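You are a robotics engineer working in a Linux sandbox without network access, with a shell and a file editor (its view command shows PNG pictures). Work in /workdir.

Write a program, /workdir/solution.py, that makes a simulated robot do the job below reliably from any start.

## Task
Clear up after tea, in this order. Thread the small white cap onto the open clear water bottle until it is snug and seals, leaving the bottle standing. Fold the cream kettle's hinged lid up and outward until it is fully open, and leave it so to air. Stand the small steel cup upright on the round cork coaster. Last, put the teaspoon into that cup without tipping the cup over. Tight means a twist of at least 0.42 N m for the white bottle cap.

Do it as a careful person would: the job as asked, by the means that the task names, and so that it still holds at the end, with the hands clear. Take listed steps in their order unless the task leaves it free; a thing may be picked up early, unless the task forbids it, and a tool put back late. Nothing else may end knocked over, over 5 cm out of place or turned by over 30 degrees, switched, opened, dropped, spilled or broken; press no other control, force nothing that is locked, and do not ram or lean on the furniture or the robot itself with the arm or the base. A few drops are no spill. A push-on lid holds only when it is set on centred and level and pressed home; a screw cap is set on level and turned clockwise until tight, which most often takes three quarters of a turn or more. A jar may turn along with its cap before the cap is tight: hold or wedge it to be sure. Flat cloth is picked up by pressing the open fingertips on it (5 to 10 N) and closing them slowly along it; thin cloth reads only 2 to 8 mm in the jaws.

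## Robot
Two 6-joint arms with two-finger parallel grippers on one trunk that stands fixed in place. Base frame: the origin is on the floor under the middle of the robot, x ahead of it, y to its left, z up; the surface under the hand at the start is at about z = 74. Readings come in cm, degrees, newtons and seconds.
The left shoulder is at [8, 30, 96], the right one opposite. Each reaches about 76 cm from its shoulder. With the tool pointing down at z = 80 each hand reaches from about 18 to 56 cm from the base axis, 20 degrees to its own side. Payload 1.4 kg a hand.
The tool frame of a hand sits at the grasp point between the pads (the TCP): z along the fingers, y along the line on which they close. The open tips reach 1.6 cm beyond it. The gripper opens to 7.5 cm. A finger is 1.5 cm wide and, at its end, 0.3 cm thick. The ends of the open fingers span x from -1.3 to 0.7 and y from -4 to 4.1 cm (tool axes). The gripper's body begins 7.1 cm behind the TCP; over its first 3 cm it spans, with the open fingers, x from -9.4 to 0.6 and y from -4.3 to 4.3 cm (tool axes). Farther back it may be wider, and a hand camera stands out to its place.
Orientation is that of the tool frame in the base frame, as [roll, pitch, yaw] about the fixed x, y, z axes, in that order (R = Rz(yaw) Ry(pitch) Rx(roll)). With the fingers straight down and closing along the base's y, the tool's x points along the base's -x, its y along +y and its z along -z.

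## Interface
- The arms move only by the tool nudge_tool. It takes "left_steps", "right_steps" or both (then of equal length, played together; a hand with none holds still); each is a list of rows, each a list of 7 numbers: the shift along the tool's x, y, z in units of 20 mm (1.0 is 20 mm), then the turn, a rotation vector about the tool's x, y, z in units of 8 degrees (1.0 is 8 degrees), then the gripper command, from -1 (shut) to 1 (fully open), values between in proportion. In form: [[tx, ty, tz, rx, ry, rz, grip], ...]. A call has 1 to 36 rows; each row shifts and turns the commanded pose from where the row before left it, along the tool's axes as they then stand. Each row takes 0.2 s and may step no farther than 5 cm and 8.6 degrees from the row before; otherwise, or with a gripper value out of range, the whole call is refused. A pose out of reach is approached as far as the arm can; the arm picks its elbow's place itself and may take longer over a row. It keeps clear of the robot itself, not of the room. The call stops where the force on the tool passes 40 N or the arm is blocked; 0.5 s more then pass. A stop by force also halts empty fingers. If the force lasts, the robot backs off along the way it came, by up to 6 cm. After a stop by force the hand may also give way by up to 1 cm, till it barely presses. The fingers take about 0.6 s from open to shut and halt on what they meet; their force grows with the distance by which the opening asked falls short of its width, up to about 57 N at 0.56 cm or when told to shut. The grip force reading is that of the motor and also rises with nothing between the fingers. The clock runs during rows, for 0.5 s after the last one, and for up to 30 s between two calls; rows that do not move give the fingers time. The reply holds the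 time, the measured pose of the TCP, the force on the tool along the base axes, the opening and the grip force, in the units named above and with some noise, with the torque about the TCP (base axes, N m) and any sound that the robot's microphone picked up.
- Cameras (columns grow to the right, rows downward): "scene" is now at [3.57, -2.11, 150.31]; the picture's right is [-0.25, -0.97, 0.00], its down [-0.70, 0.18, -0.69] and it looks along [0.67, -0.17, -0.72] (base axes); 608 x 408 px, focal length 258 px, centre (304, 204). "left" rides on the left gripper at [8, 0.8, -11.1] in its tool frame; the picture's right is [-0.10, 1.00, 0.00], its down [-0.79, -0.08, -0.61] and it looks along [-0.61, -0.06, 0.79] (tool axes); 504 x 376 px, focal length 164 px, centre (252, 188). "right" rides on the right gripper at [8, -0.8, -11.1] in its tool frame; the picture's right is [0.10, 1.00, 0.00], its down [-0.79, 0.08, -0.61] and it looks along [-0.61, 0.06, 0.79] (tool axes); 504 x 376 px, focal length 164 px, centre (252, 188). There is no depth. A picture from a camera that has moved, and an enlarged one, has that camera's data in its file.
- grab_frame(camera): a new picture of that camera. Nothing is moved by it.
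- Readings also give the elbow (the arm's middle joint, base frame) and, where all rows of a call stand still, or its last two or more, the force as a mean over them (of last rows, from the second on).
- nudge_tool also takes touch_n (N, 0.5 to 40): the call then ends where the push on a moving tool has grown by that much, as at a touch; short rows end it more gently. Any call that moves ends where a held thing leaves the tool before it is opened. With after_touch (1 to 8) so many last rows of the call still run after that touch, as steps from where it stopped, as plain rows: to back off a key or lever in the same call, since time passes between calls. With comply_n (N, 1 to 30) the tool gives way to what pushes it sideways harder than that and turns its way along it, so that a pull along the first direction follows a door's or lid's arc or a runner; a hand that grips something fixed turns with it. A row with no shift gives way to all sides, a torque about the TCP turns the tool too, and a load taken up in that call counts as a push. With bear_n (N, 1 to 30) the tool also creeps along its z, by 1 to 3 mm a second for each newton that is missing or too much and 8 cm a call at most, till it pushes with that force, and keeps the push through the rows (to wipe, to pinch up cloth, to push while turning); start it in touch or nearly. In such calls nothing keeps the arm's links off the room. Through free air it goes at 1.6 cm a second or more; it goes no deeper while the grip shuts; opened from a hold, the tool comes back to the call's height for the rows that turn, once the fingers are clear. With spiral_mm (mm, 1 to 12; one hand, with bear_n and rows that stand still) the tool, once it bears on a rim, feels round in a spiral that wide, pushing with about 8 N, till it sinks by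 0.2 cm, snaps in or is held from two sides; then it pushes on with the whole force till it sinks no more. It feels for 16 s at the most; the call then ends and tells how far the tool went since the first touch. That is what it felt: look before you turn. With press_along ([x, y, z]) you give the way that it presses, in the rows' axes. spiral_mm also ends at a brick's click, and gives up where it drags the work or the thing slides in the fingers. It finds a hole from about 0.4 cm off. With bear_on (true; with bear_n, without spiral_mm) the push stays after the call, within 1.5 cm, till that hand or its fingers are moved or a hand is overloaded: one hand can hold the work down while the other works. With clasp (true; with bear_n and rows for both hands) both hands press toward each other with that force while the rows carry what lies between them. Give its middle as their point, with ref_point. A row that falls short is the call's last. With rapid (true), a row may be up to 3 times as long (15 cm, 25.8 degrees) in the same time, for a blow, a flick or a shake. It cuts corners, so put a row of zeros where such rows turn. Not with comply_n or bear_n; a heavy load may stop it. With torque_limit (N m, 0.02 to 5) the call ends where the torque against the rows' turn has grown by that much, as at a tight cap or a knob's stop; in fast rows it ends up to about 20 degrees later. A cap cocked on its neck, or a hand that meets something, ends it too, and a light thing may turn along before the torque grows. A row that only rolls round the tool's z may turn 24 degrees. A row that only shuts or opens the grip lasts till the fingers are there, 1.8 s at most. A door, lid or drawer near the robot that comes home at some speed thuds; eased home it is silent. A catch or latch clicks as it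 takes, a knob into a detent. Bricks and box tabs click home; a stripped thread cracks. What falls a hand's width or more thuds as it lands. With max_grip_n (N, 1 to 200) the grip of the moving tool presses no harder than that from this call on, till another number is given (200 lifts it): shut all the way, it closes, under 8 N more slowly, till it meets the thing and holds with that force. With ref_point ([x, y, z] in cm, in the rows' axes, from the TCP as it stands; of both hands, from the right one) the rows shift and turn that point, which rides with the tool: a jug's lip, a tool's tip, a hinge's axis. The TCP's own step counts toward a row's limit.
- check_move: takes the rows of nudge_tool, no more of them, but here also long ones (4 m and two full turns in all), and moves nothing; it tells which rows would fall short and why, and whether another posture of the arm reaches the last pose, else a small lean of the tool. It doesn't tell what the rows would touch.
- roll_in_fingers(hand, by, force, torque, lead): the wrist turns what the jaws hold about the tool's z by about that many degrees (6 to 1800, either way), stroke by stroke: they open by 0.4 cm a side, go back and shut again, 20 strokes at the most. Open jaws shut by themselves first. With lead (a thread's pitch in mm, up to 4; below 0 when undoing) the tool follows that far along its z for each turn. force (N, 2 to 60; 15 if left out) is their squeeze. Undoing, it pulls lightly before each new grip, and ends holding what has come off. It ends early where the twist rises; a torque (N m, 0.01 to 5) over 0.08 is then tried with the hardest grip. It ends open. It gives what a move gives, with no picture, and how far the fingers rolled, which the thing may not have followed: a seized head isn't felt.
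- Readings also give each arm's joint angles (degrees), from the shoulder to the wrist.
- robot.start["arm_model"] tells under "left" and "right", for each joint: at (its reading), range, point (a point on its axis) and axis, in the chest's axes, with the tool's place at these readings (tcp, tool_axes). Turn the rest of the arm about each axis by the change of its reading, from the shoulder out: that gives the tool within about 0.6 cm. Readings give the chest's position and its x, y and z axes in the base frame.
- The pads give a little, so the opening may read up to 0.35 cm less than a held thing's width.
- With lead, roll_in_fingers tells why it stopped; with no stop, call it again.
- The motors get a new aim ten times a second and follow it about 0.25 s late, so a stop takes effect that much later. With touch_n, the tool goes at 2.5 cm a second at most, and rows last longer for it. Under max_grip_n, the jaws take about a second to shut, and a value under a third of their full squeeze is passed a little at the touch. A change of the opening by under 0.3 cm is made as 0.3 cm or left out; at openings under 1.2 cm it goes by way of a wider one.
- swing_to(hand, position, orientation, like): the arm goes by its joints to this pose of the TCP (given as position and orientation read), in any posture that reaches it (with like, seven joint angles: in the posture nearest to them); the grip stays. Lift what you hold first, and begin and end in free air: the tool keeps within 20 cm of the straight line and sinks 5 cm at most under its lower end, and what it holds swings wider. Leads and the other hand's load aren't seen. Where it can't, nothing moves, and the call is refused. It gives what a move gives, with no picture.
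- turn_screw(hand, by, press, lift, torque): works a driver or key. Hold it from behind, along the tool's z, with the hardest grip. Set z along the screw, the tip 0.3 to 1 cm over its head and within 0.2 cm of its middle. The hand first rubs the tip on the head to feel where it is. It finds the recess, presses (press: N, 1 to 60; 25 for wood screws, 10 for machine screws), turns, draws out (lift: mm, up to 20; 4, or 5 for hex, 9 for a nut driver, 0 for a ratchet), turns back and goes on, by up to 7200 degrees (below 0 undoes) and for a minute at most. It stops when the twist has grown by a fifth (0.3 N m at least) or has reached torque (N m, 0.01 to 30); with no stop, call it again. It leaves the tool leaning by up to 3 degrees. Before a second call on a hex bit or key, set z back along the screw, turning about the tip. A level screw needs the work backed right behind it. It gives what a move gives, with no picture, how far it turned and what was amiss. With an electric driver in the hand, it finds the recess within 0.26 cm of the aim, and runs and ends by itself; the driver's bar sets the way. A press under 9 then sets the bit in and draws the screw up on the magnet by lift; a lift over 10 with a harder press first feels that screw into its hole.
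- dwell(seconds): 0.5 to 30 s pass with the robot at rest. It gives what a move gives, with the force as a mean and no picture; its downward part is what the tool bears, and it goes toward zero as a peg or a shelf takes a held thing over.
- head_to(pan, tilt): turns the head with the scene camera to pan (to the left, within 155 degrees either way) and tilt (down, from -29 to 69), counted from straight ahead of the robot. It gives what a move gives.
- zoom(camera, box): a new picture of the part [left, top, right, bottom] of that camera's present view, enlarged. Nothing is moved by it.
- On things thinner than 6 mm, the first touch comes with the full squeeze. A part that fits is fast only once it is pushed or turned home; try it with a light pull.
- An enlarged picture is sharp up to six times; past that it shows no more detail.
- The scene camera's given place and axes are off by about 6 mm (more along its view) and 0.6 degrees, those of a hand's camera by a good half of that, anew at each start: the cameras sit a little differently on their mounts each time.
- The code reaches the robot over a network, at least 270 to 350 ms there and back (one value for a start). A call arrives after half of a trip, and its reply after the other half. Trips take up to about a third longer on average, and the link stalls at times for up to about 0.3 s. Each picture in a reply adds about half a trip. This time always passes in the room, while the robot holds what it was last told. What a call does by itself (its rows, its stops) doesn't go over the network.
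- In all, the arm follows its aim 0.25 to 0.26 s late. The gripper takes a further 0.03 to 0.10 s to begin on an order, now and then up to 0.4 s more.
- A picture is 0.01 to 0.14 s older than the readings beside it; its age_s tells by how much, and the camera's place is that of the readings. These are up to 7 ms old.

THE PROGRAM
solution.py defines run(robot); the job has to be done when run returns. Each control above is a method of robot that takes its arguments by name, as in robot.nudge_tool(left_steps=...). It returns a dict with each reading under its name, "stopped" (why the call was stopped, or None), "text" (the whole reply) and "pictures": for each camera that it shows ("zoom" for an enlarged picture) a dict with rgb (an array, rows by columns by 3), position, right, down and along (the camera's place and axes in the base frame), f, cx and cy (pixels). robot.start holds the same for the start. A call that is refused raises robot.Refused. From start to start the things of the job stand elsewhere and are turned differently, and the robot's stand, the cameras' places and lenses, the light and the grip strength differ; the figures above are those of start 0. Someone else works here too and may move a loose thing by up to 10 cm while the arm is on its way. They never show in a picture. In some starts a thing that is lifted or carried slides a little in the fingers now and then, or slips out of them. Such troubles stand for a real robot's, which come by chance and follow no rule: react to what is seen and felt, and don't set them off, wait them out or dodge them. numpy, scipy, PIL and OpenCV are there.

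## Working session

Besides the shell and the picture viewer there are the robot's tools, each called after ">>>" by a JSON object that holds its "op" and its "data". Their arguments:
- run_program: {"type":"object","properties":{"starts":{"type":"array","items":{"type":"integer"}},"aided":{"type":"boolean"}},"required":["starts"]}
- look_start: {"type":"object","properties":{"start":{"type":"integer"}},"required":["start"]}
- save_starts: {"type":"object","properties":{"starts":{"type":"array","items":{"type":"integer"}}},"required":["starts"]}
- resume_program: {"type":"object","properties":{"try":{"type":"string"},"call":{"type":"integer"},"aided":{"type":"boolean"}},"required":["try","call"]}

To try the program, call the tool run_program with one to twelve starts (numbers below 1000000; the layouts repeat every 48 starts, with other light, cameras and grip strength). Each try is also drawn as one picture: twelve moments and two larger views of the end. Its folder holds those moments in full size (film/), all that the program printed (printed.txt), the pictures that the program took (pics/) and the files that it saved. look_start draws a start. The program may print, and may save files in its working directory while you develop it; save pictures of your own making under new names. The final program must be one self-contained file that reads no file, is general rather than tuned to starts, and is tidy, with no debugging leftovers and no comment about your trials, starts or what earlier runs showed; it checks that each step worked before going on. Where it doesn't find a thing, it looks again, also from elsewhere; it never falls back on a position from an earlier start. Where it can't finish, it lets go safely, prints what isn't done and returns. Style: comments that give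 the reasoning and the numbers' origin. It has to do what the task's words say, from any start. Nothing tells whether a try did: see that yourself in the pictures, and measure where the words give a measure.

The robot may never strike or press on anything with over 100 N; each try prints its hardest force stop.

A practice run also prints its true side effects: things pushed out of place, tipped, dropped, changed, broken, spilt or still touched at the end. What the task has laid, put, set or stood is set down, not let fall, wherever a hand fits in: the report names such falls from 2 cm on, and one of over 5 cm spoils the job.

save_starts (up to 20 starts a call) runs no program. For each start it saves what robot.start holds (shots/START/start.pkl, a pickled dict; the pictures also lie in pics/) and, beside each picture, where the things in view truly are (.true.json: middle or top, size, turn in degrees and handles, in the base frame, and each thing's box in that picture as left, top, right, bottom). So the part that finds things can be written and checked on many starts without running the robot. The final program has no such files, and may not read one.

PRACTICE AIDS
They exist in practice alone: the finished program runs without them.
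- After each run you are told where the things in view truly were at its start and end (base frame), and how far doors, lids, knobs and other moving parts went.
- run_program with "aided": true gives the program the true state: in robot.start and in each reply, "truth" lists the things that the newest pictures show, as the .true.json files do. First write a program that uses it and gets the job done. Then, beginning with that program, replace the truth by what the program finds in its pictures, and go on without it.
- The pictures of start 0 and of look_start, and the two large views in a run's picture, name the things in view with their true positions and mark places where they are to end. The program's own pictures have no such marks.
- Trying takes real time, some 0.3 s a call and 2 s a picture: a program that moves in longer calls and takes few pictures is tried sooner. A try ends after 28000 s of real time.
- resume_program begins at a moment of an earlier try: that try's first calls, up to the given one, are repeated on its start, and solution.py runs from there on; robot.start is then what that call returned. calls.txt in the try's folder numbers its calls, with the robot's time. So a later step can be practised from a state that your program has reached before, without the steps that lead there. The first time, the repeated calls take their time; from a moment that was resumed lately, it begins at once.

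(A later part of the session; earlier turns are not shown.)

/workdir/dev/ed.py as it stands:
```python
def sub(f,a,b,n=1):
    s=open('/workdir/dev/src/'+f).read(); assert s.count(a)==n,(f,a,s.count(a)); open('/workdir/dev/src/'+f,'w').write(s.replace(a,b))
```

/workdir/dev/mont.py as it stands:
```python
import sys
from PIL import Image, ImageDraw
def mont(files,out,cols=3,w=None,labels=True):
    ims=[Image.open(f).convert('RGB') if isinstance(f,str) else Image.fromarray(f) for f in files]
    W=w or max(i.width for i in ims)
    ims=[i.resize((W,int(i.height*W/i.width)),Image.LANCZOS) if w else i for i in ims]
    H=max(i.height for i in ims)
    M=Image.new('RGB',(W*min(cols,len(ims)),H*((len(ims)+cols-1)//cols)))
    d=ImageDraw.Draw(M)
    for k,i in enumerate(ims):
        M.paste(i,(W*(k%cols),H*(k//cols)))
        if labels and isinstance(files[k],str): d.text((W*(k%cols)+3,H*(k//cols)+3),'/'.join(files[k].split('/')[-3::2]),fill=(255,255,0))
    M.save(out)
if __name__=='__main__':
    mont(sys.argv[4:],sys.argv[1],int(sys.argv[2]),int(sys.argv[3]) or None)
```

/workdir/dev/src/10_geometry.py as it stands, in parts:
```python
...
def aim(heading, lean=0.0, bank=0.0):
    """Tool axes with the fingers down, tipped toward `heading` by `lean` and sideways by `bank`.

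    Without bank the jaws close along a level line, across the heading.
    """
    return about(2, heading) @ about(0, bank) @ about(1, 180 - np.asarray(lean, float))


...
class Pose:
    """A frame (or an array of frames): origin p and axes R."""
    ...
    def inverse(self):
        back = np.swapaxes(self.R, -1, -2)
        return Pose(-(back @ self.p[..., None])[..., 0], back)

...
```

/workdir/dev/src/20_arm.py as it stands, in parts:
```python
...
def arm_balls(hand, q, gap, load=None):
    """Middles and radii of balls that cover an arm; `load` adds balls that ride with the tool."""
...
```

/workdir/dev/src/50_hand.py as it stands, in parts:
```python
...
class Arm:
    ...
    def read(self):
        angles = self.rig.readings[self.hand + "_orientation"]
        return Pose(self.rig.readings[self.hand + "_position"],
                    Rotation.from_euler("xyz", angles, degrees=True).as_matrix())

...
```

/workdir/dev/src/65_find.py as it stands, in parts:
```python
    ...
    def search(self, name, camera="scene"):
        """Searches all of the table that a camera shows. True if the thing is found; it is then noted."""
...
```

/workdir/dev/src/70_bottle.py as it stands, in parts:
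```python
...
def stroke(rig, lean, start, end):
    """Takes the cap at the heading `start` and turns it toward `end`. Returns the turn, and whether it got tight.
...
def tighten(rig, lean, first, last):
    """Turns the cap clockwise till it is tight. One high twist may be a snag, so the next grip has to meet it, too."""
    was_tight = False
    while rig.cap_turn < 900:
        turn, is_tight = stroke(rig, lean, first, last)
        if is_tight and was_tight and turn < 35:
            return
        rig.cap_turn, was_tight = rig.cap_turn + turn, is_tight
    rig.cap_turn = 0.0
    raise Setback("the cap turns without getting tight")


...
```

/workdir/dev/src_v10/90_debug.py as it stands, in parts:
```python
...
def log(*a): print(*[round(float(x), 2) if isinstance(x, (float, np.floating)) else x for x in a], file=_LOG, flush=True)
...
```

View /workdir/runs/051_start162/film.png

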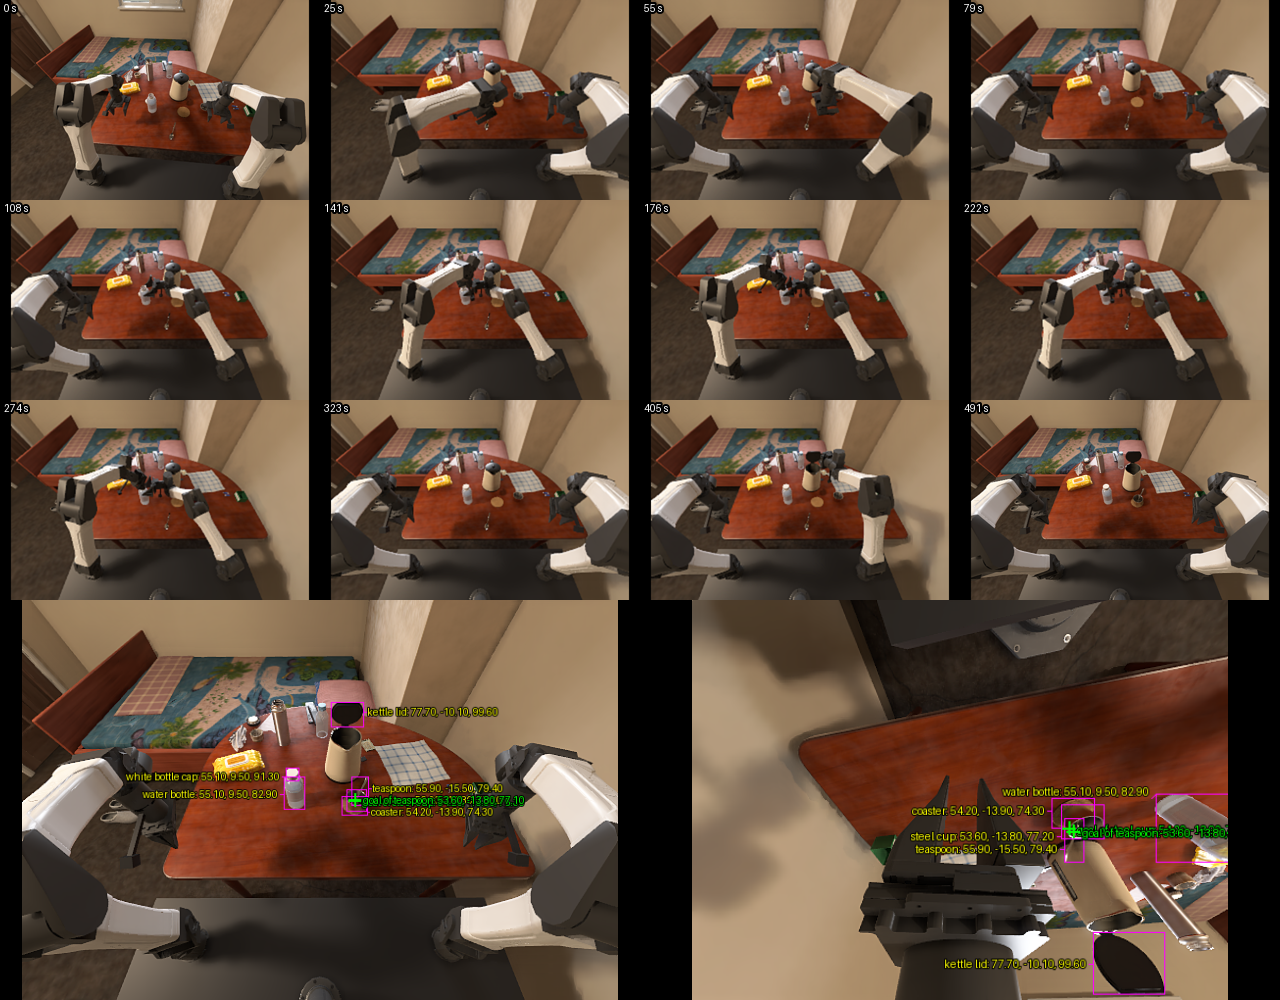

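```bash
cd /workdir && awk '/^stroke -1.0 84.8/,/^spot kettle/' runs/051_start162/log.txt | cut -c1-170 | head -40; echo; awk '/^hold /,/^held bottle/' runs/051_start162/log.txt | cut -c1-170; for s in 145 149 153 157 173; do echo $s;  grep " r n=" runs/051_start$s/log.txt | grep -A4 "'max_grip_n': 200\|'max_grip_n': 57\|max_grip_n" | head -5 | cut -c1-150; done
```

```text
stroke -1.0 84.8 0.73 [ 0.24  0.41 -0.39] 4.2 
  #182 275.3 l n=1 [54.29 12.91 92.22] F [-2.4, 1.1, 3.3] T [0.25, -0.13, 0.17] g 4.2 45.9  
  #183 276.5 l n=1 [54.24 13.04 91.78] F [-3.7, 0.8, 0.8] T [0.05, 0.02, 0.03] g 5.6 0.0  
  #184 280.4 l n=15 [53.23 11.33 92.61] F [-10.7, 9.6, -2.1] T [-0.74, -0.47, -1.01] g 5.55 0.0  
  #185 281.4 l n=1 [53.27 11.26 92.59] F [-1.3, 1.9, 4.3] T [-0.68, -0.17, -0.92] g 5.55 0.0  
  #186 282.4 l n=1 [53.3  11.31 92.63] F [2.5, -1.7, 5.3] T [-0.65, 0.15, -0.72] g 5.55 0.1  
  #187 283.4 l n=1 [53.32 11.29 92.59] F [-1.3, -0.7, 7.4] T [-0.93, 0.19, -0.78] g 5.54 0.0  
  #188 284.4 l n=1 [53.42 11.44 92.59] F [-5.4, 2.5, 4.9] T [-0.88, 0.16, -0.73] g 5.54 0.0  
  #189 285.5 l n=1 [53.55 11.35 92.67] F [-7.1, 4.9, 2.3] T [-0.54, 0.1, -0.65] g 5.55 0.0  
  #190 286.5 l n=1 [53.64 11.5  92.65] F [-7.2, 3.5, 4.0] T [-0.69, 0.13, -0.75] g 5.54 0.0  
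  #192 289.0 l n=0 [53.49 11.41 92.78] F [4.1, -3.2, 1.3] T [-0.14, 0.03, -0.19] g 5.59 0.0 {'hand': 'left', 'position': [53.74, 10.1, 94.05], 'orientation': [-173.0, 46.
  #193 290.4 l n=1 [53.7  11.37 92.8 ] F [0.9, -0.2, 0.3] T [-0.08, 0.02, 0.09] g 4.19 42.7 {'max_grip_n': 45} 
  #194 292.0 l n=4 [54.   11.62 92.69] F [3.7, -3.6, 2.5] T [-0.07, 0.07, 0.76] g 4.21 43.8  
stroke -1.0 6.09 0.76 [0.36 0.22 0.11] 4.21 
  #195 293.1 l n=1 [54.09 11.8  92.76] F [4.9, -5.1, 3.0] T [0.05, 0.06, 0.2] g 4.21 44.4  
  #196 294.3 l n=1 [53.94 11.79 92.69] F [0.4, -0.5, 1.4] T [-0.01, -0.08, 0.07] g 5.61 0.1  
  #197 296.5 l n=7 [49.2   9.75 97.48] F [0.4, 0.0, -1.1] T [-0.03, 0.0, -0.1] g 5.61 0.1  
  #198 297.5 r n=1 [54.93 11.17 87.39] F [-4.0, -3.6, 3.3] T [0.0, 0.16, -0.09] g 6.41 56.7  
  #199 298.7 r n=1 [54.99 11.11 87.31] F [-6.6, -2.7, 2.9] T [0.01, -0.01, 0.0] g 7.5 0.1  
  #200 301.0 r n=7 [56.44  4.15 87.  ] F [10.2, 2.8, -4.0] T [0.01, 0.02, -0.02] g 7.5 0.0  
  #201 305.8 l n=20 [26.8  38.08 96.92] F [4.5, 0.5, 3.0] T [0.05, -0.01, 0.04] g 5.61 0.0  
  #202 313.9 r n=36 [ 50.85 -28.17  94.85] F [0.8, 0.5, 0.2] T [0.0, -0.13, 0.02] g 7.5 0.0  
  #203 317.1 r n=12 [ 26.99 -37.93  96.76] F [3.7, -0.4, 0.8] T [0.03, -0.02, -0.07] g 7.5 0.0  
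spot kettle scene [72.57 -9.32 74.  ] 0.91 1.0 

hold 102.0 91.0 12.7 1.31 0.37 cap [-80.  45.  30. -90.]
  #56 88.0 r n=1 [ 27.97 -37.99  97.09] F [-2.0, 1.0, -1.1] T [0.08, 0.04, 0.02] g 7.5 0.0  
  #57 96.1 r n=36 [56.2   5.11 94.86] F [-10.1, -3.4, 2.9] T [-0.02, 0.09, -0.07] g 7.5 0.0  
  #58 97.9 r n=5 [56.16  4.1  86.64] F [-9.6, -2.4, 3.0] T [0.0, -0.04, -0.02] g 7.5 0.2  
again bottle scene [54.44 11.74 74.  ] [54.44 11.74 74.  ] 0.92 1.0 
  #60 99.9 r n=3 [55.25  7.29 86.55] F [-13.5, -6.1, 4.1] T [0.07, -0.09, 0.07] g 7.5 0.1  
  #61 100.9 r n=1 [55.52  7.05 86.59] F [-6.4, -2.2, 2.8] T [0.03, 0.06, 0.03] g 7.5 0.1  
  #62 102.0 r n=1 [55.41  7.24 86.44] F [-6.7, -2.2, 3.7] T [0.01, 0.06, 0.01] g 7.5 0.0  
hand sees bottle [0.28 0.03 0.2 ] [-0.57  0.06 -0.  ] 0.69 0.66 
  #66 104.4 r n=1 [55.17  7.31 85.84] F [-2.8, -1.6, 0.1] T [0.02, -0.05, 0.08] g 7.5 0.1  
  #67 105.4 r n=1 [55.37  7.5  86.71] F [-4.3, -2.7, -1.1] T [0.01, -0.01, -0.02] g 7.5 0.0  
  #68 107.7 r n=7 [54.56 11.46 87.21] F [-8.3, -3.2, 1.6] T [0.01, -0.01, 0.09] g 7.5 0.2  
  #69 109.4 r n=1 [54.55 11.53 87.26] F [2.2, 0.9, 0.8] T [-0.12, 0.12, -0.05] g 6.41 56.7 {'max_grip_n': 200} 
held bottle [54.44 11.74 74.  ] [54.55 11.81 91.9 ] 0.9 0.77 
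hold the kettle down left -50.0 86.0 0.71
prop the lid left -35.0 90.0 2.2
push the lid up right 25.0 82.0 1.4
  #212 322.5 r n=1 [ 26.92 -37.99  96.78] F [1.1, -0.1, 0.1] T [0.01, -0.05, -0.05] g 5.0 0.0  
  #213 328.4 r n=25 [ 67.09 -10.91  98.27] F [-6.2, -2.3, -2.2] T [-0.02, 0.0, -0.01] g 5.0 0.1  
  #214 329.4 r n=1 [ 67.42 -11.19  98.05] F [-6.4, -1.7, 1.3] T [-0.04, 0.04, -0.06] g 5.0 0.1  
again kettle scene [72.56 -9.32 74.  ] [72.57 -9.35 74.  ] 0.95 0.73 
  #216 332.3 r n=8 [70.94 -9.51 95.9 ] F [-7.8, -1.7, -0.7] T [0.0, -0.08, 0.07] g 5.0 0.1  
  #217 333.8 r n=1 [70.97 -9.33 96.08] F [-8.1, -2.5, 0.5] T [0.01, -0.24, 0.0] g 2.25 57.4 {'max_grip_n': 200} 
  #218 336.2 l n=1 [26.67 38.03 96.88] F [1.1, -0.2, -0.3] T [0.01, -0.01, 0.03] g 0.02 0.0  
  #219 344.0 l n=34 [63.1 -4.5 96.4] F [0.7, -0.5, 2.4] T [0.02, 0.09, -0.01] g 0.02 0.1  
  #220 345.1 l n=1 [62.88 -4.52 96.01] F [3.1, -0.7, 0.7] T [0.02, 0.11, 0.02] g 0.02 0.0  
  #221 347.3 l n=7 [65.5  -7.34 94.71] F [-11.6, 6.6, 0.4] T [-0.07, -0.08, -0.04] g 0.02 0.1  
  #222 348.9 l n=4 [65.41 -7.13 93.55] F [-5.8, 4.2, 4.2] T [0.0, -0.08, 0.05] g 0.02 0.3  
  #223 351.1 r n=7 [71.04 -9.49 96.21] F [-9.2, -2.2, -2.5] T [0.03, -0.35, -0.06] g 2.25 57.6 {'rapid': True} 
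tug 6.0 0.14 2.25 None
  #224 352.4 l n=2 [65.32 -7.22 93.43] F [-5.5, 2.5, 7.2] T [-0.01, 0.03, -0.04] g 0.02 0.4  
  #225 354.6 r n=7 [71.06 -9.54 96.22] F [-3.8, -0.1, -3.0] T [-0.03, -0.25, -0.06] g 2.25 56.4 {'rapid': True} 
tug 8.0 0.15 2.25 None
  #226 355.8 l n=2 [65.29 -7.31 93.3 ] F [-4.9, 2.8, 9.1] T [0.03, 0.03, -0.06] g 0.03 0.1  
  #227 358.0 r n=7 [70.98 -9.35 96.21] F [-3.7, -1.0, -2.7] T [0.02, -0.19, 0.03] g 2.25 57.0 {'rapid': True} 
tug 10.0 0.14 2.25 None
  #228 359.2 l n=2 [65.25 -7.37 93.18] F [-8.5, 4.7, 9.6] T [0.03, 0.06, -0.06] g 0.03 0.3  
  #229 361.5 r n=7 [70.96 -9.3  96.23] F [4.6, 1.6, -1.6] T [0.0, -0.11, 0.09] g 2.25 57.1 {'rapid': True} 
tug 12.0 0.16 2.25 None
  #230 362.7 l n=2 [65.17 -7.35 92.98] F [-4.9, 3.8, 11.1] T [-0.02, 0.09, 0.01] g 0.03 0.5  
  #231 364.9 r n=7 [71.76 -9.31 98.26] F [4.3, 1.2, -1.8] T [0.13, -0.03, 0.04] g 2.25 57.3 {'rapid': True} 
tug 14.0 2.18 2.25 None
  #232 367.3 l n=8 [65.61 -7.37 94.4 ] F [3.1, 0.1, 0.8] T [0.05, 0.14, -0.04] g 0.02 0.1  
  #233 368.4 l n=1 [65.42 -7.6  94.33] F [3.0, -1.1, -0.9] T [0.02, 0.14, -0.08] g 0.02 0.1  
  #234 370.1 r n=4 [73.14 -9.62 99.63] F [-13.3, -1.5, -1.1] T [-0.77, -0.14, -0.11] g 2.25 56.9  
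  #235 371.7 l n=4 [65.68 -4.47 94.48] F [10.9, -5.7, -2.9] T [0.02, 0.0, -0.04] g 0.02 0.0  
  #236 372.7 l n=1 [65.59 -4.4  94.98] F [6.1, -3.7, -2.3] T [0.01, 0.05, 0.0] g 0.02 0.0  
  #237 375.1 l n=8 [69.05 -6.97 95.57] F [-15.4, 9.8, 1.6] T [-0.03, -0.16, 0.04] g 0.02 0.0  
  #238 376.2 r n=1 [73.23 -9.72 99.69] F [-10.4, -2.0, -0.7] T [-0.14, -0.02, -0.08] g 2.25 56.8  
  #239 377.4 r n=1 [73.24 -9.67 99.74] F [-5.0, -0.1, 0.3] T [-0.06, -0.07, -0.04] g 4.96 0.0  
  #240 379.6 r n=7 [ 67.28 -12.73 100.84] F [7.0, 2.6, 0.2] T [0.03, 0.09, -0.05] g 4.96 0.0  
  #241 381.0 r n=1 [ 67.16 -12.67 100.76] F [5.8, 1.4, 0.1] T [0.0, 0.08, -0.01] g 0.0 43.8  
  #242 382.9 r n=5 [ 64.43 -14.14  95.55] F [3.7, 0.9, 1.9] T [0.04, 0.17, 0.0] g 0.0 43.6  
  #243 383.9 r n=1 [ 64.19 -14.23  95.14] F [3.1, 1.0, 0.3] T [0.05, -0.02, -0.01] g 0.0 43.6  
  #244 384.9 r n=1 [ 64.24 -14.25  95.1 ] F [-2.8, 0.1, -0.5] T [0.02, -0.06, 0.02] g 0.0 43.7  
  #245 387.7 r n=10 [ 69.29 -11.81  95.37] F [-6.3, -2.3, 0.6] T [0.0, -0.08, 0.02] g 0.0 43.9  
  #246 390.0 l n=7 [63.3  -2.84 95.41] F [5.9, -4.1, -2.4] T [0.06, 0.11, 0.05] g 0.02 0.2  
  #247 394.2 r n=17 [ 75.89 -10.16 100.31] F [-18.9, -4.2, -1.1] T [-0.03, -0.13, -0.05] g 0.0 44.0  
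  #248 396.6 r n=8 [ 69.84 -13.3  100.88] F [12.0, 2.7, -0.8] T [-0.01, 0.06, -0.03] g 0.0 43.3  
  #249 404.9 l n=36 [26.72 37.9  96.86] F [4.5, 0.5, 1.9] T [0.03, 0.02, 0.04] g 0.02 0.0  
  #250 410.7 r n=25 [ 26.95 -38.05  96.98] F [4.0, -0.3, 1.5] T [0.05, -0.02, -0.05] g 0.0 43.4  
spot kettle scene [72.66 -9.33 74.  ] 0.88 1.0 
spot bottle scene [55.17 10.12 74.  ] 1.0 1.0 
spot coaster scene [ 54.42 -13.36  74.  ] 0.92 1.0 
spot cup scene [ 57.42 -29.56  74.  ] 0.81 1.0 
spot spoon scene [37.73 -5.29 74.  ] 0.98 1.0 
lid 80.0 0.86 
STEP stand the cup on the coaster
cup plan right -60.0 0.0 -1.0 0.0 2.85
  #257 416.1 r n=1 [ 26.94 -38.04  96.97] F [2.2, -0.1, 0.7] T [0.05, -0.03, -0.01] g 3.0 0.0  
  #258 419.3 r n=12 [ 53.91 -30.52  84.36] F [0.9, -1.0, 0.1] T [0.02, 0.06, 0.08] g 3.0 0.0  
again cup right [ 57.42 -29.56  74.  ] [ 57.43 -29.6   74.  ] 0.92 0.84 
  #261 421.6 r n=2 [ 53.93 -30.65  81.22] F [4.1, -1.4, 2.4] T [0.04, 0.04, 0.05] g 3.0 0.2  
again cup right [ 57.43 -29.6   74.  ] [ 57.44 -29.6   74.  ] 0.91 0.8 
  #264 424.5 r n=5 [ 53.79 -30.73  78.48] F [-0.5, 0.3, 0.9] T [-0.06, 0.05, 0.06] g 3.0 0.1  
  #265 426.8 r n=1 [ 53.9  -30.59  78.41] F [-9.2, 0.8, 0.8] T [-0.05, -0.12, 0.01] g 0.6 49.9 {'max_grip_n': 25} 
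  #266 428.4 r n=4 [ 53.74 -30.73  80.85] F [-0.8, 0.4, -2.6] T [-0.01, -0.04, 0.01] g 0.62 23.9  
in hand cup 0.62 [np.float64(1.0), np.float64(1.0)] 0.52 [-0.02 -0.05  0.34  0.    2.55  0.  ] [ 57.25 -29.73  76.03] 
  #268 431.5 r n=8 [ 50.64 -14.06  81.77] F [11.1, 1.8, -1.3] T [0.0, 0.1, 0.0] g 0.62 24.6  
  #269 432.6 r n=1 [ 50.68 -14.18  82.35] F [9.1, 3.0, -0.7] T [-0.03, 0.04, 0.04] g 0.62 23.4  
again coaster right [ 54.42 -13.36  74.  ] [ 54.44 -13.43  74.  ] 1.0 0.54 
in hand cup 0.62 [np.float64(0.91), np.float64(0.93)] 0.54 [-0.14 -0.03  0.1   0.   -2.41  0.  ] [ 54.44 -13.42  77.59] 
  #273 435.4 r n=2 [ 50.73 -14.34  80.59] F [-0.8, -0.2, 0.6] T [-0.03, 0.07, -0.06] g 0.62 23.8  
  #274 437.4 r n=6 [ 50.78 -14.37  79.17] F [2.8, -0.1, 0.0] T [-0.09, 0.0, -0.02] g 0.62 23.4  
  #275 438.4 r n=1 [ 50.79 -14.41  79.16] F [-0.8, -0.2, 0.2] T [-0.05, 0.02, -0.07] g 0.62 24.2  
  #276 439.6 r n=1 [ 50.77 -14.39  79.02] F [2.9, 0.8, 0.7] T [-0.09, 0.04, -0.01] g 3.02 0.1  
  #277 442.0 r n=8 [ 50.04 -14.85  86.05] F [-0.4, 0.1, -2.1] T [-0.03, -0.04, -0.04] g 3.02 0.0  
spot cup right [ 53.86 -13.38  74.6 ] 0.97 0.87 
  #280 447.0 r n=15 [ 26.86 -38.17  97.09] F [3.8, -0.3, 1.7] T [-0.01, 0.02, -0.07] g 3.02 0.1  
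spot kettle scene [72.66 -9.33 74.  ] 0.86 1.0 
spot bottle scene [55.17 10.12 74.  ] 1.0 1.0 
spot coaster scene [ 54.45 -13.36  74.  ] 0.88 0.67 
spot spoon scene [37.72 -5.29 74.  ] 0.98 1.0 
spot cup scene [ 53.9  -13.32  74.6 ] 1.0 1.0 
lid 80.0 0.87 
STEP put the spoon into the cup
spoon plan right 180.0 0.0 150.0 3.1
  #287 451.2 r n=1 [ 26.72 -38.14  97.  ] F [2.6, -0.4, 0.5] T [0.02, -0.03, -0.03] g 3.02 0.0  
  #288 456.0 r n=20 [40.63 -6.11 81.66] F [-7.1, -5.0, 0.9] T [-0.01, 0.03, 0.08] g 3.02 0.1  
again spoon right [37.72 -5.29 74.  ] [37.75 -5.27 74.  ] 0.98 1.0 
  #291 458.5 r n=3 [40.42 -6.04 78.39] F [-0.8, -1.6, 1.7] T [0.0, 0.02, 0.04] g 3.02 0.0  
again spoon right [37.75 -5.27 74.  ] [37.75 -5.28 74.  ] 0.99 1.0 
  #294 461.4 r n=5 [40.58 -5.91 75.69] F [-1.1, -0.4, 1.6] T [0.03, 0.03, -0.05] g 3.02 0.1  
  #295 463.6 r n=1 [40.58 -5.89 75.52] F [-0.4, -1.5, 0.6] T [-0.02, -0.02, 0.08] g 0.68 48.1 {'max_grip_n': 25} 
  #296 465.3 r n=4 [40.56 -5.89 78.36] F [5.0, 2.7, -2.7] T [0.02, -0.01, 0.06] g 0.68 48.5  
in hand spoon 0.68 [np.float64(0.97), np.float64(0.96)] 0.68 [ 0.01 -0.01  0.21 -0.   -1.68 -0.  ] [37.73 -5.24 76.64] 
  #298 469.6 r n=15 [ 59.5  -16.19  89.24] F [-7.0, -3.4, -0.1] T [0.02, 0.02, 0.08] g 0.68 48.6  
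again cup right [ 53.9  -13.32  74.6 ] [ 53.86 -13.32  74.6 ] 1.0 0.22 
again cup scene [ 53.9  -13.32  74.6 ] [ 53.9  -13.33  74.6 ] 1.0 0.56 
in hand spoon 0.68 [np.float64(0.88), np.float64(0.9)] 0.68 [-0.05  0.04  0.09  0.   -0.66 -0.  ] [ 58.77 -15.73  85.86] 
  #303 473.4 r n=5 [ 59.18 -16.61  85.08] F [0.7, 0.8, 1.4] T [-0.05, 0.06, -0.03] g 0.68 47.8  
  #304 474.4 r n=1 [ 59.19 -16.5   85.08] F [-10.5, -4.9, -1.0] T [0.07, -0.05, -0.01] g 0.68 49.4  
  #305 476.9 r n=8 [ 57.93 -15.84  82.94] F [5.9, 3.3, 0.1] T [-0.01, 0.08, 0.05] g 0.68 48.7  
  #306 477.9 r n=1 [ 57.9  -15.78  82.8 ] F [0.4, -0.2, -0.4] T [0.02, -0.01, 0.03] g 0.68 48.5  
  #307 479.5 r n=1 [ 57.92 -15.76  82.83] F [3.7, 0.5, -0.1] T [0.02, 0.07, 0.02] g 2.48 0.0  
  #308 482.0 r n=8 [ 53.74 -13.59  87.6 ] F [7.4, 3.4, -2.1] T [0.02, 0.03, 0.05] g 2.48 0.0  
  #309 487.1 r n=21 [ 26.94 -38.1   96.84] F [4.9, -1.3, 2.2] T [-0.05, -0.04, -0.05] g 2.48 0.1  
spot kettle scene [72.66 -9.33 74.  ] 0.86 1.0 
spot bottle scene [55.17 10.12 74.  ] 1.0 1.0 
spot coaster scene [ 54.45 -13.35  74.  ] 0.91 0.67 
spot cup scene [ 53.91 -13.32  74.6 ] 1.0 0.83 
spot spoon scene [ 53.62 -13.54  74.6 ] 1.0 0.91 
lid 80.0 0.87 
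handle 149.05 0.93 1.0 
145
  #67 111.0 r n=1 [43.85 25.13 84.47] F [-3.7, -5.8, 1.9] T [0.07, 0.03, 0.07] g 6.26 56.9 {'max_grip_n': 200} 
  #176 282.7 r n=1 [43.95 25.13 84.48] F [-0.3, 0.6, 2.1] T [-0.08, -0.08, -0.02] g 6.22 55.5  
  #177 284.1 r n=1 [43.95 25.11 84.47] F [0.7, 0.2, -0.2] T [0.05, -0.06, -0.04] g 7.51 0.2  
  #178 286.4 r n=7 [37.64 22.52 84.98] F [2.9, 5.9, -2.1] T [-0.13, 0.03, 0.05] g 7.51 0.0  
  #180 298.1 r n=36 [ 35.12 -36.84  93.56] F [-0.8, 1.2, -1.4] T [0.03, -0.07, 0.02] g 7.51 0.1  
149
  #64 103.3 r n=1 [38.41  8.08 84.01] F [-1.8, -1.3, 0.0] T [0.03, 0.08, -0.03] g 6.24 49.5 {'max_grip_n': 200} 
  #176 279.6 r n=1 [38.55  8.11 83.98] F [0.5, 0.7, 0.3] T [0.03, -0.06, -0.03] g 6.24 49.0  
  #177 280.9 r n=1 [38.54  8.08 83.88] F [-0.3, 0.3, -0.7] T [0.08, -0.03, 0.01] g 7.5 0.0  
  #178 283.3 r n=7 [32.53  4.67 85.2 ] F [3.2, 3.1, -4.6] T [-0.09, 0.01, 0.08] g 7.5 0.1  
  #180 293.4 r n=26 [ 26.9  -37.91  97.09] F [-1.3, 2.0, -3.0] T [0.01, -0.03, 0.03] g 7.5 0.1  
153
  #73 113.0 r n=1 [41.38 16.04 84.99] F [-2.6, -4.8, 2.8] T [0.08, 0.11, 0.08] g 6.38 56.5 {'max_grip_n': 200} 
  #214 321.5 r n=1 [41.59 16.03 84.94] F [-1.3, -0.8, 2.5] T [-0.01, -0.01, -0.04] g 6.38 56.7  
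  #215 322.7 r n=1 [41.54 16.01 84.81] F [-0.6, -1.7, -0.1] T [0.0, 0.0, -0.02] g 7.47 0.0  
  #216 325.2 r n=8 [34.61 16.38 85.75] F [3.3, 8.4, -4.6] T [0.08, 0.11, 0.09] g 7.47 0.0  
  #218 336.4 r n=36 [ 29.93 -38.8   95.17] F [-2.3, 2.0, -1.9] T [-0.08, -0.04, -0.09] g 7.47 0.1  
157
  #65 102.7 r n=1 [47.8   8.97 86.72] F [-3.4, -2.1, 1.5] T [0.03, -0.01, -0.04] g 6.34 53.9 {'max_grip_n': 200} 
  #190 285.4 r n=1 [48.02  9.22 86.74] F [-1.2, -0.7, 1.4] T [0.11, -0.01, -0.08] g 6.3 50.9  
  #191 286.6 r n=1 [48.01  9.23 86.74] F [-0.9, 0.9, 1.0] T [0.05, 0.03, 0.0] g 7.49 0.1  
  #192 289.1 r n=8 [46.37  2.38 86.45] F [3.6, 1.8, -4.4] T [-0.05, 0.03, 0.0] g 7.49 0.1  
  #194 299.2 r n=25 [ 27.07 -37.88  96.98] F [2.4, 1.5, -0.9] T [0.02, -0.03, -0.03] g 7.49 0.0  
173
  #66 101.9 r n=1 [35.18 19.41 84.09] F [-1.6, -1.7, 2.0] T [-0.03, 0.08, -0.04] g 6.39 51.7 {'max_grip_n': 200} 
  #178 266.0 r n=1 [35.37 19.48 83.99] F [-2.3, -3.5, 2.1] T [-0.02, 0.07, -0.06] g 6.39 51.2  
  #179 267.2 r n=1 [35.37 19.51 84.01] F [-1.4, -1.7, 1.4] T [0.1, 0.0, -0.08] g 7.5 0.0  
  #180 269.7 r n=8 [31.16 13.94 84.85] F [3.5, 2.6, -3.1] T [-0.11, 0.02, 0.06] g 7.5 0.0  
  #182 280.5 r n=31 [ 27.26 -38.1   96.79] F [-0.2, 1.1, -2.2] T [0.03, -0.08, 0.05] g 7.5 0.0  
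```

```bash
cd /workdir && ls runs/051_start162; sed -n 176,196p runs/051_start162/calls.txt | cut -c1-200; grep "#192" runs/051_start162/log.txt; cat dev/src/20_arm.py
```

```text
calls.txt
film
film.png
log.txt
pics
printed.txt
rec.pkl
solution.py
176 268.4 s nudge_tool
177 269.8 s nudge_tool
178 271.1 s nudge_tool
179 272.3 s nudge_tool
180 273.3 s nudge_tool
181 274.3 s nudge_tool
182 275.3 s nudge_tool
183 276.5 s nudge_tool
184 280.4 s nudge_tool
185 281.4 s nudge_tool
186 282.4 s nudge_tool
187 283.4 s nudge_tool
188 284.4 s nudge_tool
189 285.5 s nudge_tool
190 286.5 s nudge_tool
191 287.9 s dwell
192 289.0 s swing_to
193 290.4 s nudge_tool
194 292.0 s nudge_tool
195 293.1 s nudge_tool
196 294.3 s nudge_tool
  #192 289.0 l n=0 [53.49 11.41 92.78] F [4.1, -3.2, 1.3] T [-0.14, 0.03, -0.19] g 5.59 0.0 {'hand': 'left', 'position': [53.74, 10.1, 94.05], 'orientation': [-173.0, 46.5, -144.8], 'like': [30.8, 34.3, 0.0, 75.8, 39.2, 127.4, 52.4]} 


# ---------------------------------------------------------------------------- arm model

# Link lengths and joint ranges as in robot.start["arm_model"]. The joints used here are heading,
# shoulder, elbow, wrist pitch, wrist yaw (0 is straight) and roll.
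ARM_BASE = {hand: np.array([6.0, 30.0 * side, 96.0]) for hand, side in SIDE.items()}
SHOULDER, UPPER_ARM, WRIST = 2.0, 26.4, 7.4
FOREARM = np.array([-6.0, 0.0, 24.5])
HAND = np.array([4.4, 0.0, 16.6])
ELBOW_STRAIGHT = np.degrees(np.arctan2(-FOREARM[0], FOREARM[2]))
JOINT_LOW = np.array([-140, -88, ELBOW_STRAIGHT + 8, -88, -88, -118])  # a straight arm is slow to come to rest
JOINT_HIGH = np.array([140, 118, 175, 88, 88, 118])
OPEN = 7.5
HARDEST = 200  # N: as a limit of the grip, this lifts it


def links(hand, q):
    """Shoulder, elbow, wrist pitch point, wrist yaw frame and tool frame at the joint angles q."""
    q = np.asarray(q, float)
    plane = about(2, q[..., 0])
    shoulder = ARM_BASE[hand] + SHOULDER * plane[..., 0]
    elbow = shoulder + UPPER_ARM * (plane @ about(1, q[..., 1]))[..., 2]
    wrist = elbow + plane @ about(1, q[..., 1] + q[..., 2]) @ FOREARM
    R = plane @ about(1, q[..., 1] + q[..., 2] + q[..., 3])
    yaw = Pose(wrist + WRIST * R[..., 2], R)
    R = R @ about(0, q[..., 4]) @ about(2, q[..., 5])
    return shoulder, elbow, wrist, yaw, Pose(yaw.p + R @ HAND, R)


def forward(hand, q):
    return links(hand, q)[-1]


def inverse(hand, tool):
    """Joint angles (elbow up) for tool poses. Out of reach, the elbow angle leaves its range."""
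    centre = tool.p - tool.R @ HAND - ARM_BASE[hand]
    heading = bearing(centre)
    M = about(2, -heading) @ tool.R
    pitch = np.arctan2(M[..., 0, 2], M[..., 2, 2]) % (2 * np.pi)
    out = np.hypot(centre[..., 0], centre[..., 1]) - SHOULDER - WRIST * np.sin(pitch)
    up = centre[..., 2] - WRIST * np.cos(pitch)
    fore = np.linalg.norm(FOREARM)
    cosine = (out ** 2 + up ** 2 - UPPER_ARM ** 2 - fore ** 2) / (2 * UPPER_ARM * fore)
    bend = np.sign(1 - cosine) * np.arccos(np.clip(1 - np.abs(1 - cosine), -1, 1))
    shoulder = np.degrees(np.arctan2(out, up) - np.arctan2(fore * np.sin(bend), UPPER_ARM + fore * np.cos(bend)))
    elbow = np.degrees(bend) + ELBOW_STRAIGHT
    return np.stack([heading, shoulder, elbow, np.degrees(pitch) - shoulder - elbow,
                     -np.degrees(np.arcsin(np.clip(M[..., 1, 2], -1, 1))),
                     np.degrees(np.arctan2(M[..., 1, 0], M[..., 1, 1]))], -1)


def slack(q):
    """Degrees left to the nearest end of a joint's range."""
    return np.minimum(q - JOINT_LOW, JOINT_HIGH - q).min(-1)


# The hand as balls (x, y, z, radius in tool axes), from the given outline and from side views.
# A finger's y counts outward from its pad.
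FINGER_BALLS = np.array([[-0.3, 0.2, 0.9, 0.7], [-0.5, 0.5, -0.6, 1.0], [-1.2, 0.9, -2.4, 1.5],
                         [-2.3, 1.4, -4.8, 2.2], [-1.6, 1.6, -7.8, 2.2], [-6.4, 1.2, -8.4, 2.4]])
FINGER_COUNT = 8  # the first so many of an arm's balls are the fingers proper
PALM_BALLS = np.array([[-2.2, 0, -9.0, 3.0], [-6.6, 0, -9.0, 3.0], [-4.4, 0, -12.5, 3.3], [-4.4, 0, -16.6, 3.5],
                       [1.0, 0, -12.5, 1.3], [3.5, 0, -12.3, 1.3], [6.0, 0, -12.1, 1.3], [8.6, 0, -11.9, 2.1]])


def arm_balls(hand, q, gap, load=None):
    """Middles and radii of balls that cover an arm; `load` adds balls that ride with the tool."""
    shoulder, elbow, wrist, yaw, tool = links(hand, q)
    finger = FINGER_BALLS + [0, gap / 2, 0, 0]
    fingers = np.stack([finger, finger * [1, -1, 1, 1]], 1).reshape(-1, 4)
    riding = np.vstack([fingers, PALM_BALLS] + ([] if load is None else [load]))
    along = [wrist + (elbow - wrist) * t for t in (0, 0.2, 0.4, 0.6, 0.8, 1)]
    along += [elbow + (shoulder - elbow) * t for t in (0.25, 0.5, 0.75)]
    along += [yaw.at([-6.3, 0, 0]), yaw.at([-5.5, 0, -4.0])]  # the wrist yaw motor
    along += [wrist - 18.5 * (about(2, q[..., 0]) @ about(1, q[..., 1] + q[..., 2]))[..., 2]]  # the forearm's crook
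    radii = [4.3, 4, 4, 4, 4.5, 5.5, 4.5, 4.5, 4.5, 4.0, 3.5, 5.5]
    middles = tool.p[..., None, :] + riding[:, :3] @ np.swapaxes(tool.R, -1, -2)
    return np.concatenate([middles, np.stack(along, -2)], -2), np.r_[riding[:, 3], radii]


def gap_to_posts(points, posts):
    """Distance from each point to the nearest of some upright cylinders (x, y, radius, top)."""
    x, y, radius, top = np.transpose(posts)
    aside = np.hypot(points[..., :1] - x, points[..., 1:2] - y) - radius
    above = points[..., 2:] - top
    return (np.hypot(np.maximum(aside, 0), np.maximum(above, 0)) + np.minimum(np.maximum(aside, above), 0)).min(-1)


def gap_to_trunk(points):
    """Distance from each point to the beam that carries the arms; check_move shows where that ends."""
    beyond = points[..., [0, 2]] - [16.0, 87.5]
    return np.linalg.norm(np.maximum(beyond, 0), axis=-1) + np.minimum(beyond.max(-1), 0)


def gap_to_balls(points, middles, radii):
    """Distance from each point to an arm, less 1 cm: the robot refuses to come very near itself."""
    return (cdist(points.reshape(-1, 3), middles) - radii).min(-1).reshape(points.shape[:-1]) - 1.0
```

```bash
cd /workdir && cat dev/lib.py | head -30; python3 - <<'E'
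import sys; sys.path.insert(0,'dev')
from lib import *
import numpy as np
np.set_printoptions(precision=1,suppress=True,linewidth=150)
L=Pose([53.49,11.41,92.78],aim(30,45)); R=Pose([54.9,11.2,87.4],aim(102,91))
ql,qr=inverse('left',L),inverse('right',R); print(ql,qr)
ml,rl=arm_balls('left',ql,5.6); mr,rr=arm_balls('right',qr,6.4)
D=cdist(ml,mr)-rl[:,None]-rr
for k in np.argsort(D.ravel())[:8]:
    i,j=np.unravel_index(k,D.shape); print(i,j,D[i,j].round(1),ml[i],mr[j])
E
```

```text
"""loads the source parts into one namespace for offline tests"""
import glob,pickle,sys,time,json
import numpy as np
np.set_printoptions(suppress=True,linewidth=170,precision=2)
exec(compile(''.join(open(_f).read() for _f in sorted(glob.glob('/workdir/dev/src/[0-8]*.py'))),'src','exec'))
def log(*a): pass
def tr(*a): return ""
sys.path.insert(0,'/workdir/dev')
from mont import mont
def readpose(r,h): return Pose(r[h+'_position'],Rotation.from_euler('xyz',r[h+'_orientation'],degrees=True).as_matrix())
from PIL import Image
def load(run):
    d=glob.glob(f'/workdir/runs/{run}*')[0] if not run.startswith('/') else run
    A=pickle.load(open(d+'/rec.pkl','rb')); A['dir']=d
    fs=sorted((f for f in glob.glob(d+'/pics/*.png') if int(f.split('/')[-1].split('_')[0])>0),key=lambda f:int(f.split('/')[-1].split('_')[0]))[-len(A['rec']):]
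    for r,f in zip(A['rec'],fs): r['dir']=d; r['file']=f
    return A
def viewof(r):
    f=r['file']; R=r['given'][1]
    v=View(dict(rgb=np.array(Image.open(f).convert('RGB')),f=r['f'],cx=r['centre'][0],cy=r['centre'][1],position=r['given'][0],right=R[:,0],down=R[:,1],along=R[:,2]))
    v.pose=Pose(*r['pose']); v.wood_tint=r['wood']; v.seen=cv2.imdecode(r['seen'],0).astype(np.float32); return v
def draw(view,things,scale=1,reach=0.25,any_edge=True):
    im=cv2.resize(view.rgb,None,fx=scale,fy=scale,interpolation=cv2.INTER_CUBIC).copy()
    for t in things:
        p,n,o,_=t.edges(view,reach,any_edge)
        for a in view.project(p): cv2.circle(im,tuple(int(v) for v in a*scale),1,(0,255,0),-1)
        for a in view.project((p+n*o[:,None])[o<9]): cv2.circle(im,tuple(int(v) for v in a*scale),1,(0,120,255),-1)
    return im
NAMES={'kettle':'kettle','bottle':'water bottle','coaster':'coaster','cup':'steel cup','spoon':'teaspoon','cap':'white bottle cap'}
def truthxy(T,n):
[-29.8  36.6  73.9  42.8 -37.7 -50.5] [ 25.4  77.5  51.4 -43.3 -76.5   4.2]
7 13 1.5 [54.1  6.9 97.8] [56.8  2.3 93.8]
5 13 1.6 [54.6  7.8 95.3] [56.8  2.3 93.8]
7 10 2.1 [54.1  6.9 97.8] [52.4  2.  93.7]
9 10 2.1 [51.9  5.4 99.4] [52.4  2.  93.7]
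3 13 2.5 [55.1  8.5 93.6] [56.8  2.3 93.8]
5 10 2.6 [54.6  7.8 95.3] [52.4  2.  93.7]
1 7 2.8 [55.7  9.2 92.4] [60.4  7.4 89.6]
9 13 2.9 [51.9  5.4 99.4] [56.8  2.3 93.8]
```

```bash
cd /workdir && cat > dev/t60.py <<'E'
import glob,re,numpy as np
rows=[]
for d in sorted(glob.glob('runs/0[3-9]*')):
    try: L=open(d+'/log.txt').read().split('\n')
    except: continue
    h=[l for l in L if re.match(r'hold -?\d',l)]
    if not h: continue
    num=lambda s:[float(x) for x in re.findall(r'-?\d+\.?\d*',s)]
    hv=num(h[0]); i=[k for k,l in enumerate(L) if l.startswith('held bottle')]
    if not i: continue
    before=num(L[i[0]])[:2]
    aft=[l for l in L[i[0]:] if l.startswith('spot bottle')]
    if not aft: continue
    a=num(aft[0])[:2]
    # largest torque with open jaws between strokes
    mx=0
    for l in L[i[0]:]:
        if l.startswith('spot'): break
        m=re.search(r' l n=.* T \[(.*?)\] g (\S+)',l)
        if m and 5.3<float(m[2])<5.9: mx=max(mx,np.linalg.norm(num(m[1])))
    rows.append((np.hypot(a[0]-before[0],a[1]-before[1]),d[5:],hv[:3],hv[-4:],mx))
for r in sorted(rows,reverse=True)[:22]: print('%.2f'%r[0],*r[1:4],'%.2f'%r[4])
print(len(rows)); print([ (r[1],round(r[4],2)) for r in rows if r[4]>0.3])
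E
python3 dev/t60.py
```

```text
1.78 051_start162 [102.0, 91.0, 12.7] [-80.0, 45.0, 30.0, -90.0] 1.34
1.32 049_start114 [102.0, 91.0, 12.7] [-80.0, 45.0, 30.0, -90.0] 0.14
0.91 047_start66 [102.0, 91.0, 12.7] [-80.0, 45.0, 30.0, -90.0] 0.13
0.73 039_start18 [102.0, 91.0, 12.7] [-80.0, 45.0, 30.0, -90.0] 0.00
0.64 047_start69 [86.0, 91.0, 12.7] [10.0, 10.0, 30.0, -90.0] 0.16
0.62 045_start29 [54.0, 79.0, 10.0] [0.0, 0.0, 100.0, -15.0] 0.13
0.60 030_start12 [46.0, 91.0, 12.7] [91.0, 12.7, 0.89, 0.39] 0.16
0.54 047_start64 [14.0, 85.0, 11.4] [80.0, 0.0, 75.0, -50.0] 0.12
0.53 034_start21 [86.0, 91.0, 12.7] [10.0, 10.0, 30.0, -90.0] 0.14
0.52 037_start18 [102.0, 91.0, 12.7] [-80.0, 45.0, 30.0, -90.0] 0.00
0.51 031_start0 [94.0, 85.0, 11.4] [0.0, 25.0, 0.0, -100.0] 0.13
0.47 034_start19 [78.0, 91.0, 12.7] [0.0, 20.0, 30.0, -85.0] 0.13
0.47 040_start24 [78.0, 91.0, 12.7] [0.0, 25.0, 40.0, -85.0] 0.13
0.43 030_start5 [30.0, 79.0, 10.0] [79.0, 10.0, 1.18, -1.17] 0.13
0.42 030_start11 [22.0, 79.0, 10.0] [79.0, 10.0, 1.26, -1.1] 0.09
0.41 051_start153 [-2.0, 79.0, 10.0] [60.0, 0.0, 60.0, -65.0] 0.11
0.38 032_start9 [-2.0, 79.0, 10.0] [60.0, 0.0, 60.0, -65.0] 0.12
0.37 049_start96 [94.0, 85.0, 11.4] [0.0, 30.0, 5.0, -100.0] 0.17
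0.37 046_start18 [102.0, 91.0, 12.7] [-80.0, 45.0, 30.0, -90.0] 0.12
0.36 045_start31 [78.0, 91.0, 12.7] [0.0, 15.0, 35.0, -85.0] 0.56
0.36 045_start33 [38.0, 79.0, 10.0] [70.0, 0.0, 95.0, -30.0] 0.11
0.35 049_start106 [38.0, 91.0, 12.7] [-50.0, 40.0, 5.0, -60.0] 0.14
67
[('045_start31', np.float64(0.56)), ('051_start162', np.float64(1.34))]
```

```bash
cd /workdir && awk '/^seat/,/^spot kettle/' runs/045_start31/log.txt | grep -v "g 4\.[12]" | cut -c1-150 | tail -32
```

```text
seat 60 [-0.02  0.16 -0.81]
  #89 144.3 l n=1 [48.68 10.59 92.67] F [2.4, -1.0, -0.6] T [0.03, 0.0, -0.07] g 5.58 0.0  
  #90 145.7 l n=2 [49.22 10.21 93.37] F [-1.8, 0.2, 0.6] T [0.03, 0.01, -0.06] g 5.58 0.1  
  #91 146.8 l n=1 [49.1  10.26 92.66] F [0.7, -0.3, 2.2] T [-0.02, 0.1, 0.0] g 5.58 0.1  
stroke -1.0 119.64 0.1 [-0.12  0.05 -0.24] 4.2 water bottle:[49.3, 10.8, 83.0] y-122.0 t0 white bottle cap:[49.3, 10.7, 91.7] y85.0 t0
  #109 172.3 l n=1 [49.35 11.18 92.5 ] F [-0.9, 1.3, 0.8] T [0.05, -0.01, 0.04] g 5.6 0.1  
  #110 177.1 l n=20 [49.03 10.27 92.77] F [-6.9, 4.0, -2.3] T [-0.03, 0.02, -0.05] g 5.6 0.1  
  #111 178.2 l n=1 [49.01 10.27 92.77] F [-4.8, 3.4, -1.4] T [-0.08, -0.03, -0.02] g 5.6 0.1  
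stroke -1.0 120.05 0.12 [ 0.33  0.26 -0.01] 4.2 water bottle:[49.5, 10.8, 83.0] y-123.0 t2 white bottle cap:[49.8, 10.8, 91.6] y-38.0 t2
  #129 203.8 l n=1 [49.64 11.47 92.69] F [-4.6, 2.2, -0.9] T [0.0, -0.04, 0.02] g 5.6 0.1  
  #130 208.9 l n=21 [49.13 10.13 92.77] F [2.2, -1.1, 1.3] T [-0.02, 0.04, -0.05] g 5.6 0.0  
  #131 209.9 l n=1 [49.18 10.18 92.73] F [1.2, -0.7, 0.3] T [0.0, 0.02, -0.04] g 5.6 0.1  
  #132 210.9 l n=1 [49.06 10.26 92.55] F [9.8, -4.7, 2.8] T [0.06, 0.02, 0.02] g 5.6 0.1  
stroke -1.0 119.63 0.07 [ 0.29  0.32 -0.53] 4.18 water bottle:[49.5, 10.8, 83.0] y-123.0 t2 white bottle cap:[49.8, 10.7, 91.5] y-161.0 t2
  #150 236.7 l n=1 [49.62 11.52 92.13] F [-6.8, 2.6, -2.2] T [0.02, -0.07, 0.04] g 5.6 0.0  
  #151 241.5 l n=20 [48.92 10.29 92.67] F [-2.3, 2.3, -1.4] T [0.0, -0.01, -0.03] g 5.6 0.1  
  #152 242.6 l n=1 [48.92 10.28 92.66] F [-4.7, 3.6, -1.2] T [-0.05, -0.03, -0.03] g 5.6 0.0  
stroke -1.0 77.71 0.81 [-0.01  0.25 -0.07] 4.2 water bottle:[49.5, 10.8, 83.0] y-123.0 t1 white bottle cap:[49.6, 10.7, 91.3] y122.0 t1
  #167 263.2 l n=1 [48.9  11.32 92.57] F [-3.5, 2.0, -1.3] T [-0.01, -0.06, 0.08] g 5.6 0.1  
  #168 266.7 l n=13 [49.   10.26 92.75] F [2.0, 0.3, 1.5] T [-0.01, 0.09, -0.05] g 5.6 0.0  
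  #169 267.8 l n=1 [49.12 10.22 92.74] F [-0.9, 0.2, 1.1] T [-0.04, 0.09, 0.02] g 5.6 0.0  
stroke -1.0 4.61 0.8 [ 0.05  0.29 -0.13] 4.22 water bottle:[49.5, 10.9, 83.0] y-123.0 t0 white bottle cap:[49.5, 10.9, 91.3] y118.0 t0
  #173 273.4 l n=1 [49.01 10.68 92.58] F [2.2, -1.3, 0.8] T [0.02, -0.01, 0.04] g 5.62 0.1  
  #174 275.6 l n=7 [49.07  9.   99.47] F [-10.7, 7.7, -5.7] T [-0.22, -0.51, -0.02] g 5.62 0.2  
  #175 276.7 r n=1 [49.28  9.8  87.32] F [-0.3, 0.3, 0.8] T [0.09, 0.05, -0.08] g 6.48 37.9  
  #176 277.9 r n=1 [49.24  9.81 87.3 ] F [0.9, 0.9, -0.7] T [0.01, -0.03, 0.01] g 7.48 0.1  
  #177 280.4 r n=8 [47.87  2.94 86.83] F [3.7, 1.9, -4.3] T [-0.05, -0.01, -0.08] g 7.48 0.1  
  #178 284.5 l n=16 [26.93 37.93 97.03] F [4.9, -0.3, 1.9] T [0.03, 0.09, 0.02] g 5.62 0.0  
  #179 290.6 r n=26 [ 26.99 -37.94  96.96] F [0.6, 0.2, -0.7] T [0.01, -0.07, 0.04] g 7.48 0.0  
spot kettle scene [67.87 -5.31 74.  ] 0.97 1.0 kettle:[70.6, -5.0, 83.8] y0.0 t0
```

```bash
cd /workdir && python3 - <<'E'
exec(open('dev/ed.py').read())
sub('70_bottle.py','''        turn, is_tight = stroke(rig, lean, first, last)
''','''        # A high twist pulls the right hand round toward the sweep's start, so the next grip keeps away from there.
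        turn, is_tight = stroke(rig, lean, min(first, last + 60) if was_tight else first, last)
''')
E
dev/build.sh; grep -v "^  #" runs/051_start145/log.txt | sed -n '/^STEP put the spoon/,$p'
```

```text
1840 solution.py
STEP put the spoon into the cup
spoon plan right 180.0 0.0 -105.0 3.1
again spoon right [29.95 -0.34 74.  ] [30.02 -0.35 74.  ] 0.99 1.0 
again spoon right [30.02 -0.35 74.  ] [30.03 -0.29 74.  ] 0.99 1.0 
in hand spoon 0.68 [np.float64(0.97), np.float64(0.97)] 0.7 [-0.14  0.09  0.2  -0.   -0.71  0.  ] [29.96 -0.19 76.51] 
SETBACK the spoon slipped out of the fingers
spot kettle scene [65.43  0.51 74.  ] 0.9 0.57 
spot bottle scene [44.49 25.81 74.  ] 1.0 0.89 
spot coaster scene [44.64  5.32 74.  ] 0.85 0.33 
spot cup scene [44.22  5.28 74.6 ] 0.95 0.21 
spot spoon scene [34.26  6.4  74.  ] 0.98 1.0 
spot kettle scene [64.84  0.47 74.  ] 0.94 1.0 
spot bottle scene [44.49 25.8  74.  ] 1.0 1.0 
spot coaster scene [44.63  5.32 74.  ] 0.93 0.67 
spot cup scene [44.26  5.3  74.6 ] 0.99 1.0 
spot spoon scene [34.25  6.39 74.  ] 0.99 1.0 
lid 82.0 0.87 
STEP put the spoon into the cup
spoon plan left 180.0 -20.0 -165.0 1.55
again spoon left [34.25  6.39 74.  ] [34.32  6.42 74.  ] 0.98 1.0 
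again spoon left [34.32  6.42 74.  ] [34.33  6.47 74.  ] 1.0 1.0 
in hand spoon 0.65 [np.float64(0.99), np.float64(1.0)] 0.68 [ 0.1  -0.01  0.18  0.   -2.42 -0.  ] [34.29  6.3  76.84] 
again cup left [44.26  5.3  74.6 ] [44.33  5.35 74.6 ] 0.87 0.41 
in hand spoon 0.65 [np.float64(0.94), np.float64(0.9)] 0.66 [-0.04 -0.09 -0.12  0.   -0.15  0.  ] [49.77  6.48 85.99] 
spot kettle scene [64.84  0.48 74.  ] 0.93 1.0 
spot bottle scene [44.49 25.8  74.  ] 1.0 1.0 
spot coaster scene [44.63  5.32 74.  ] 0.94 0.67 
spot cup scene [44.25  5.29 74.6 ] 0.97 0.86 
spot spoon scene [44.22  5.65 74.6 ] 1.0 0.93 
lid 82.0 0.86 
handle -165.47 0.96 1.0 
```

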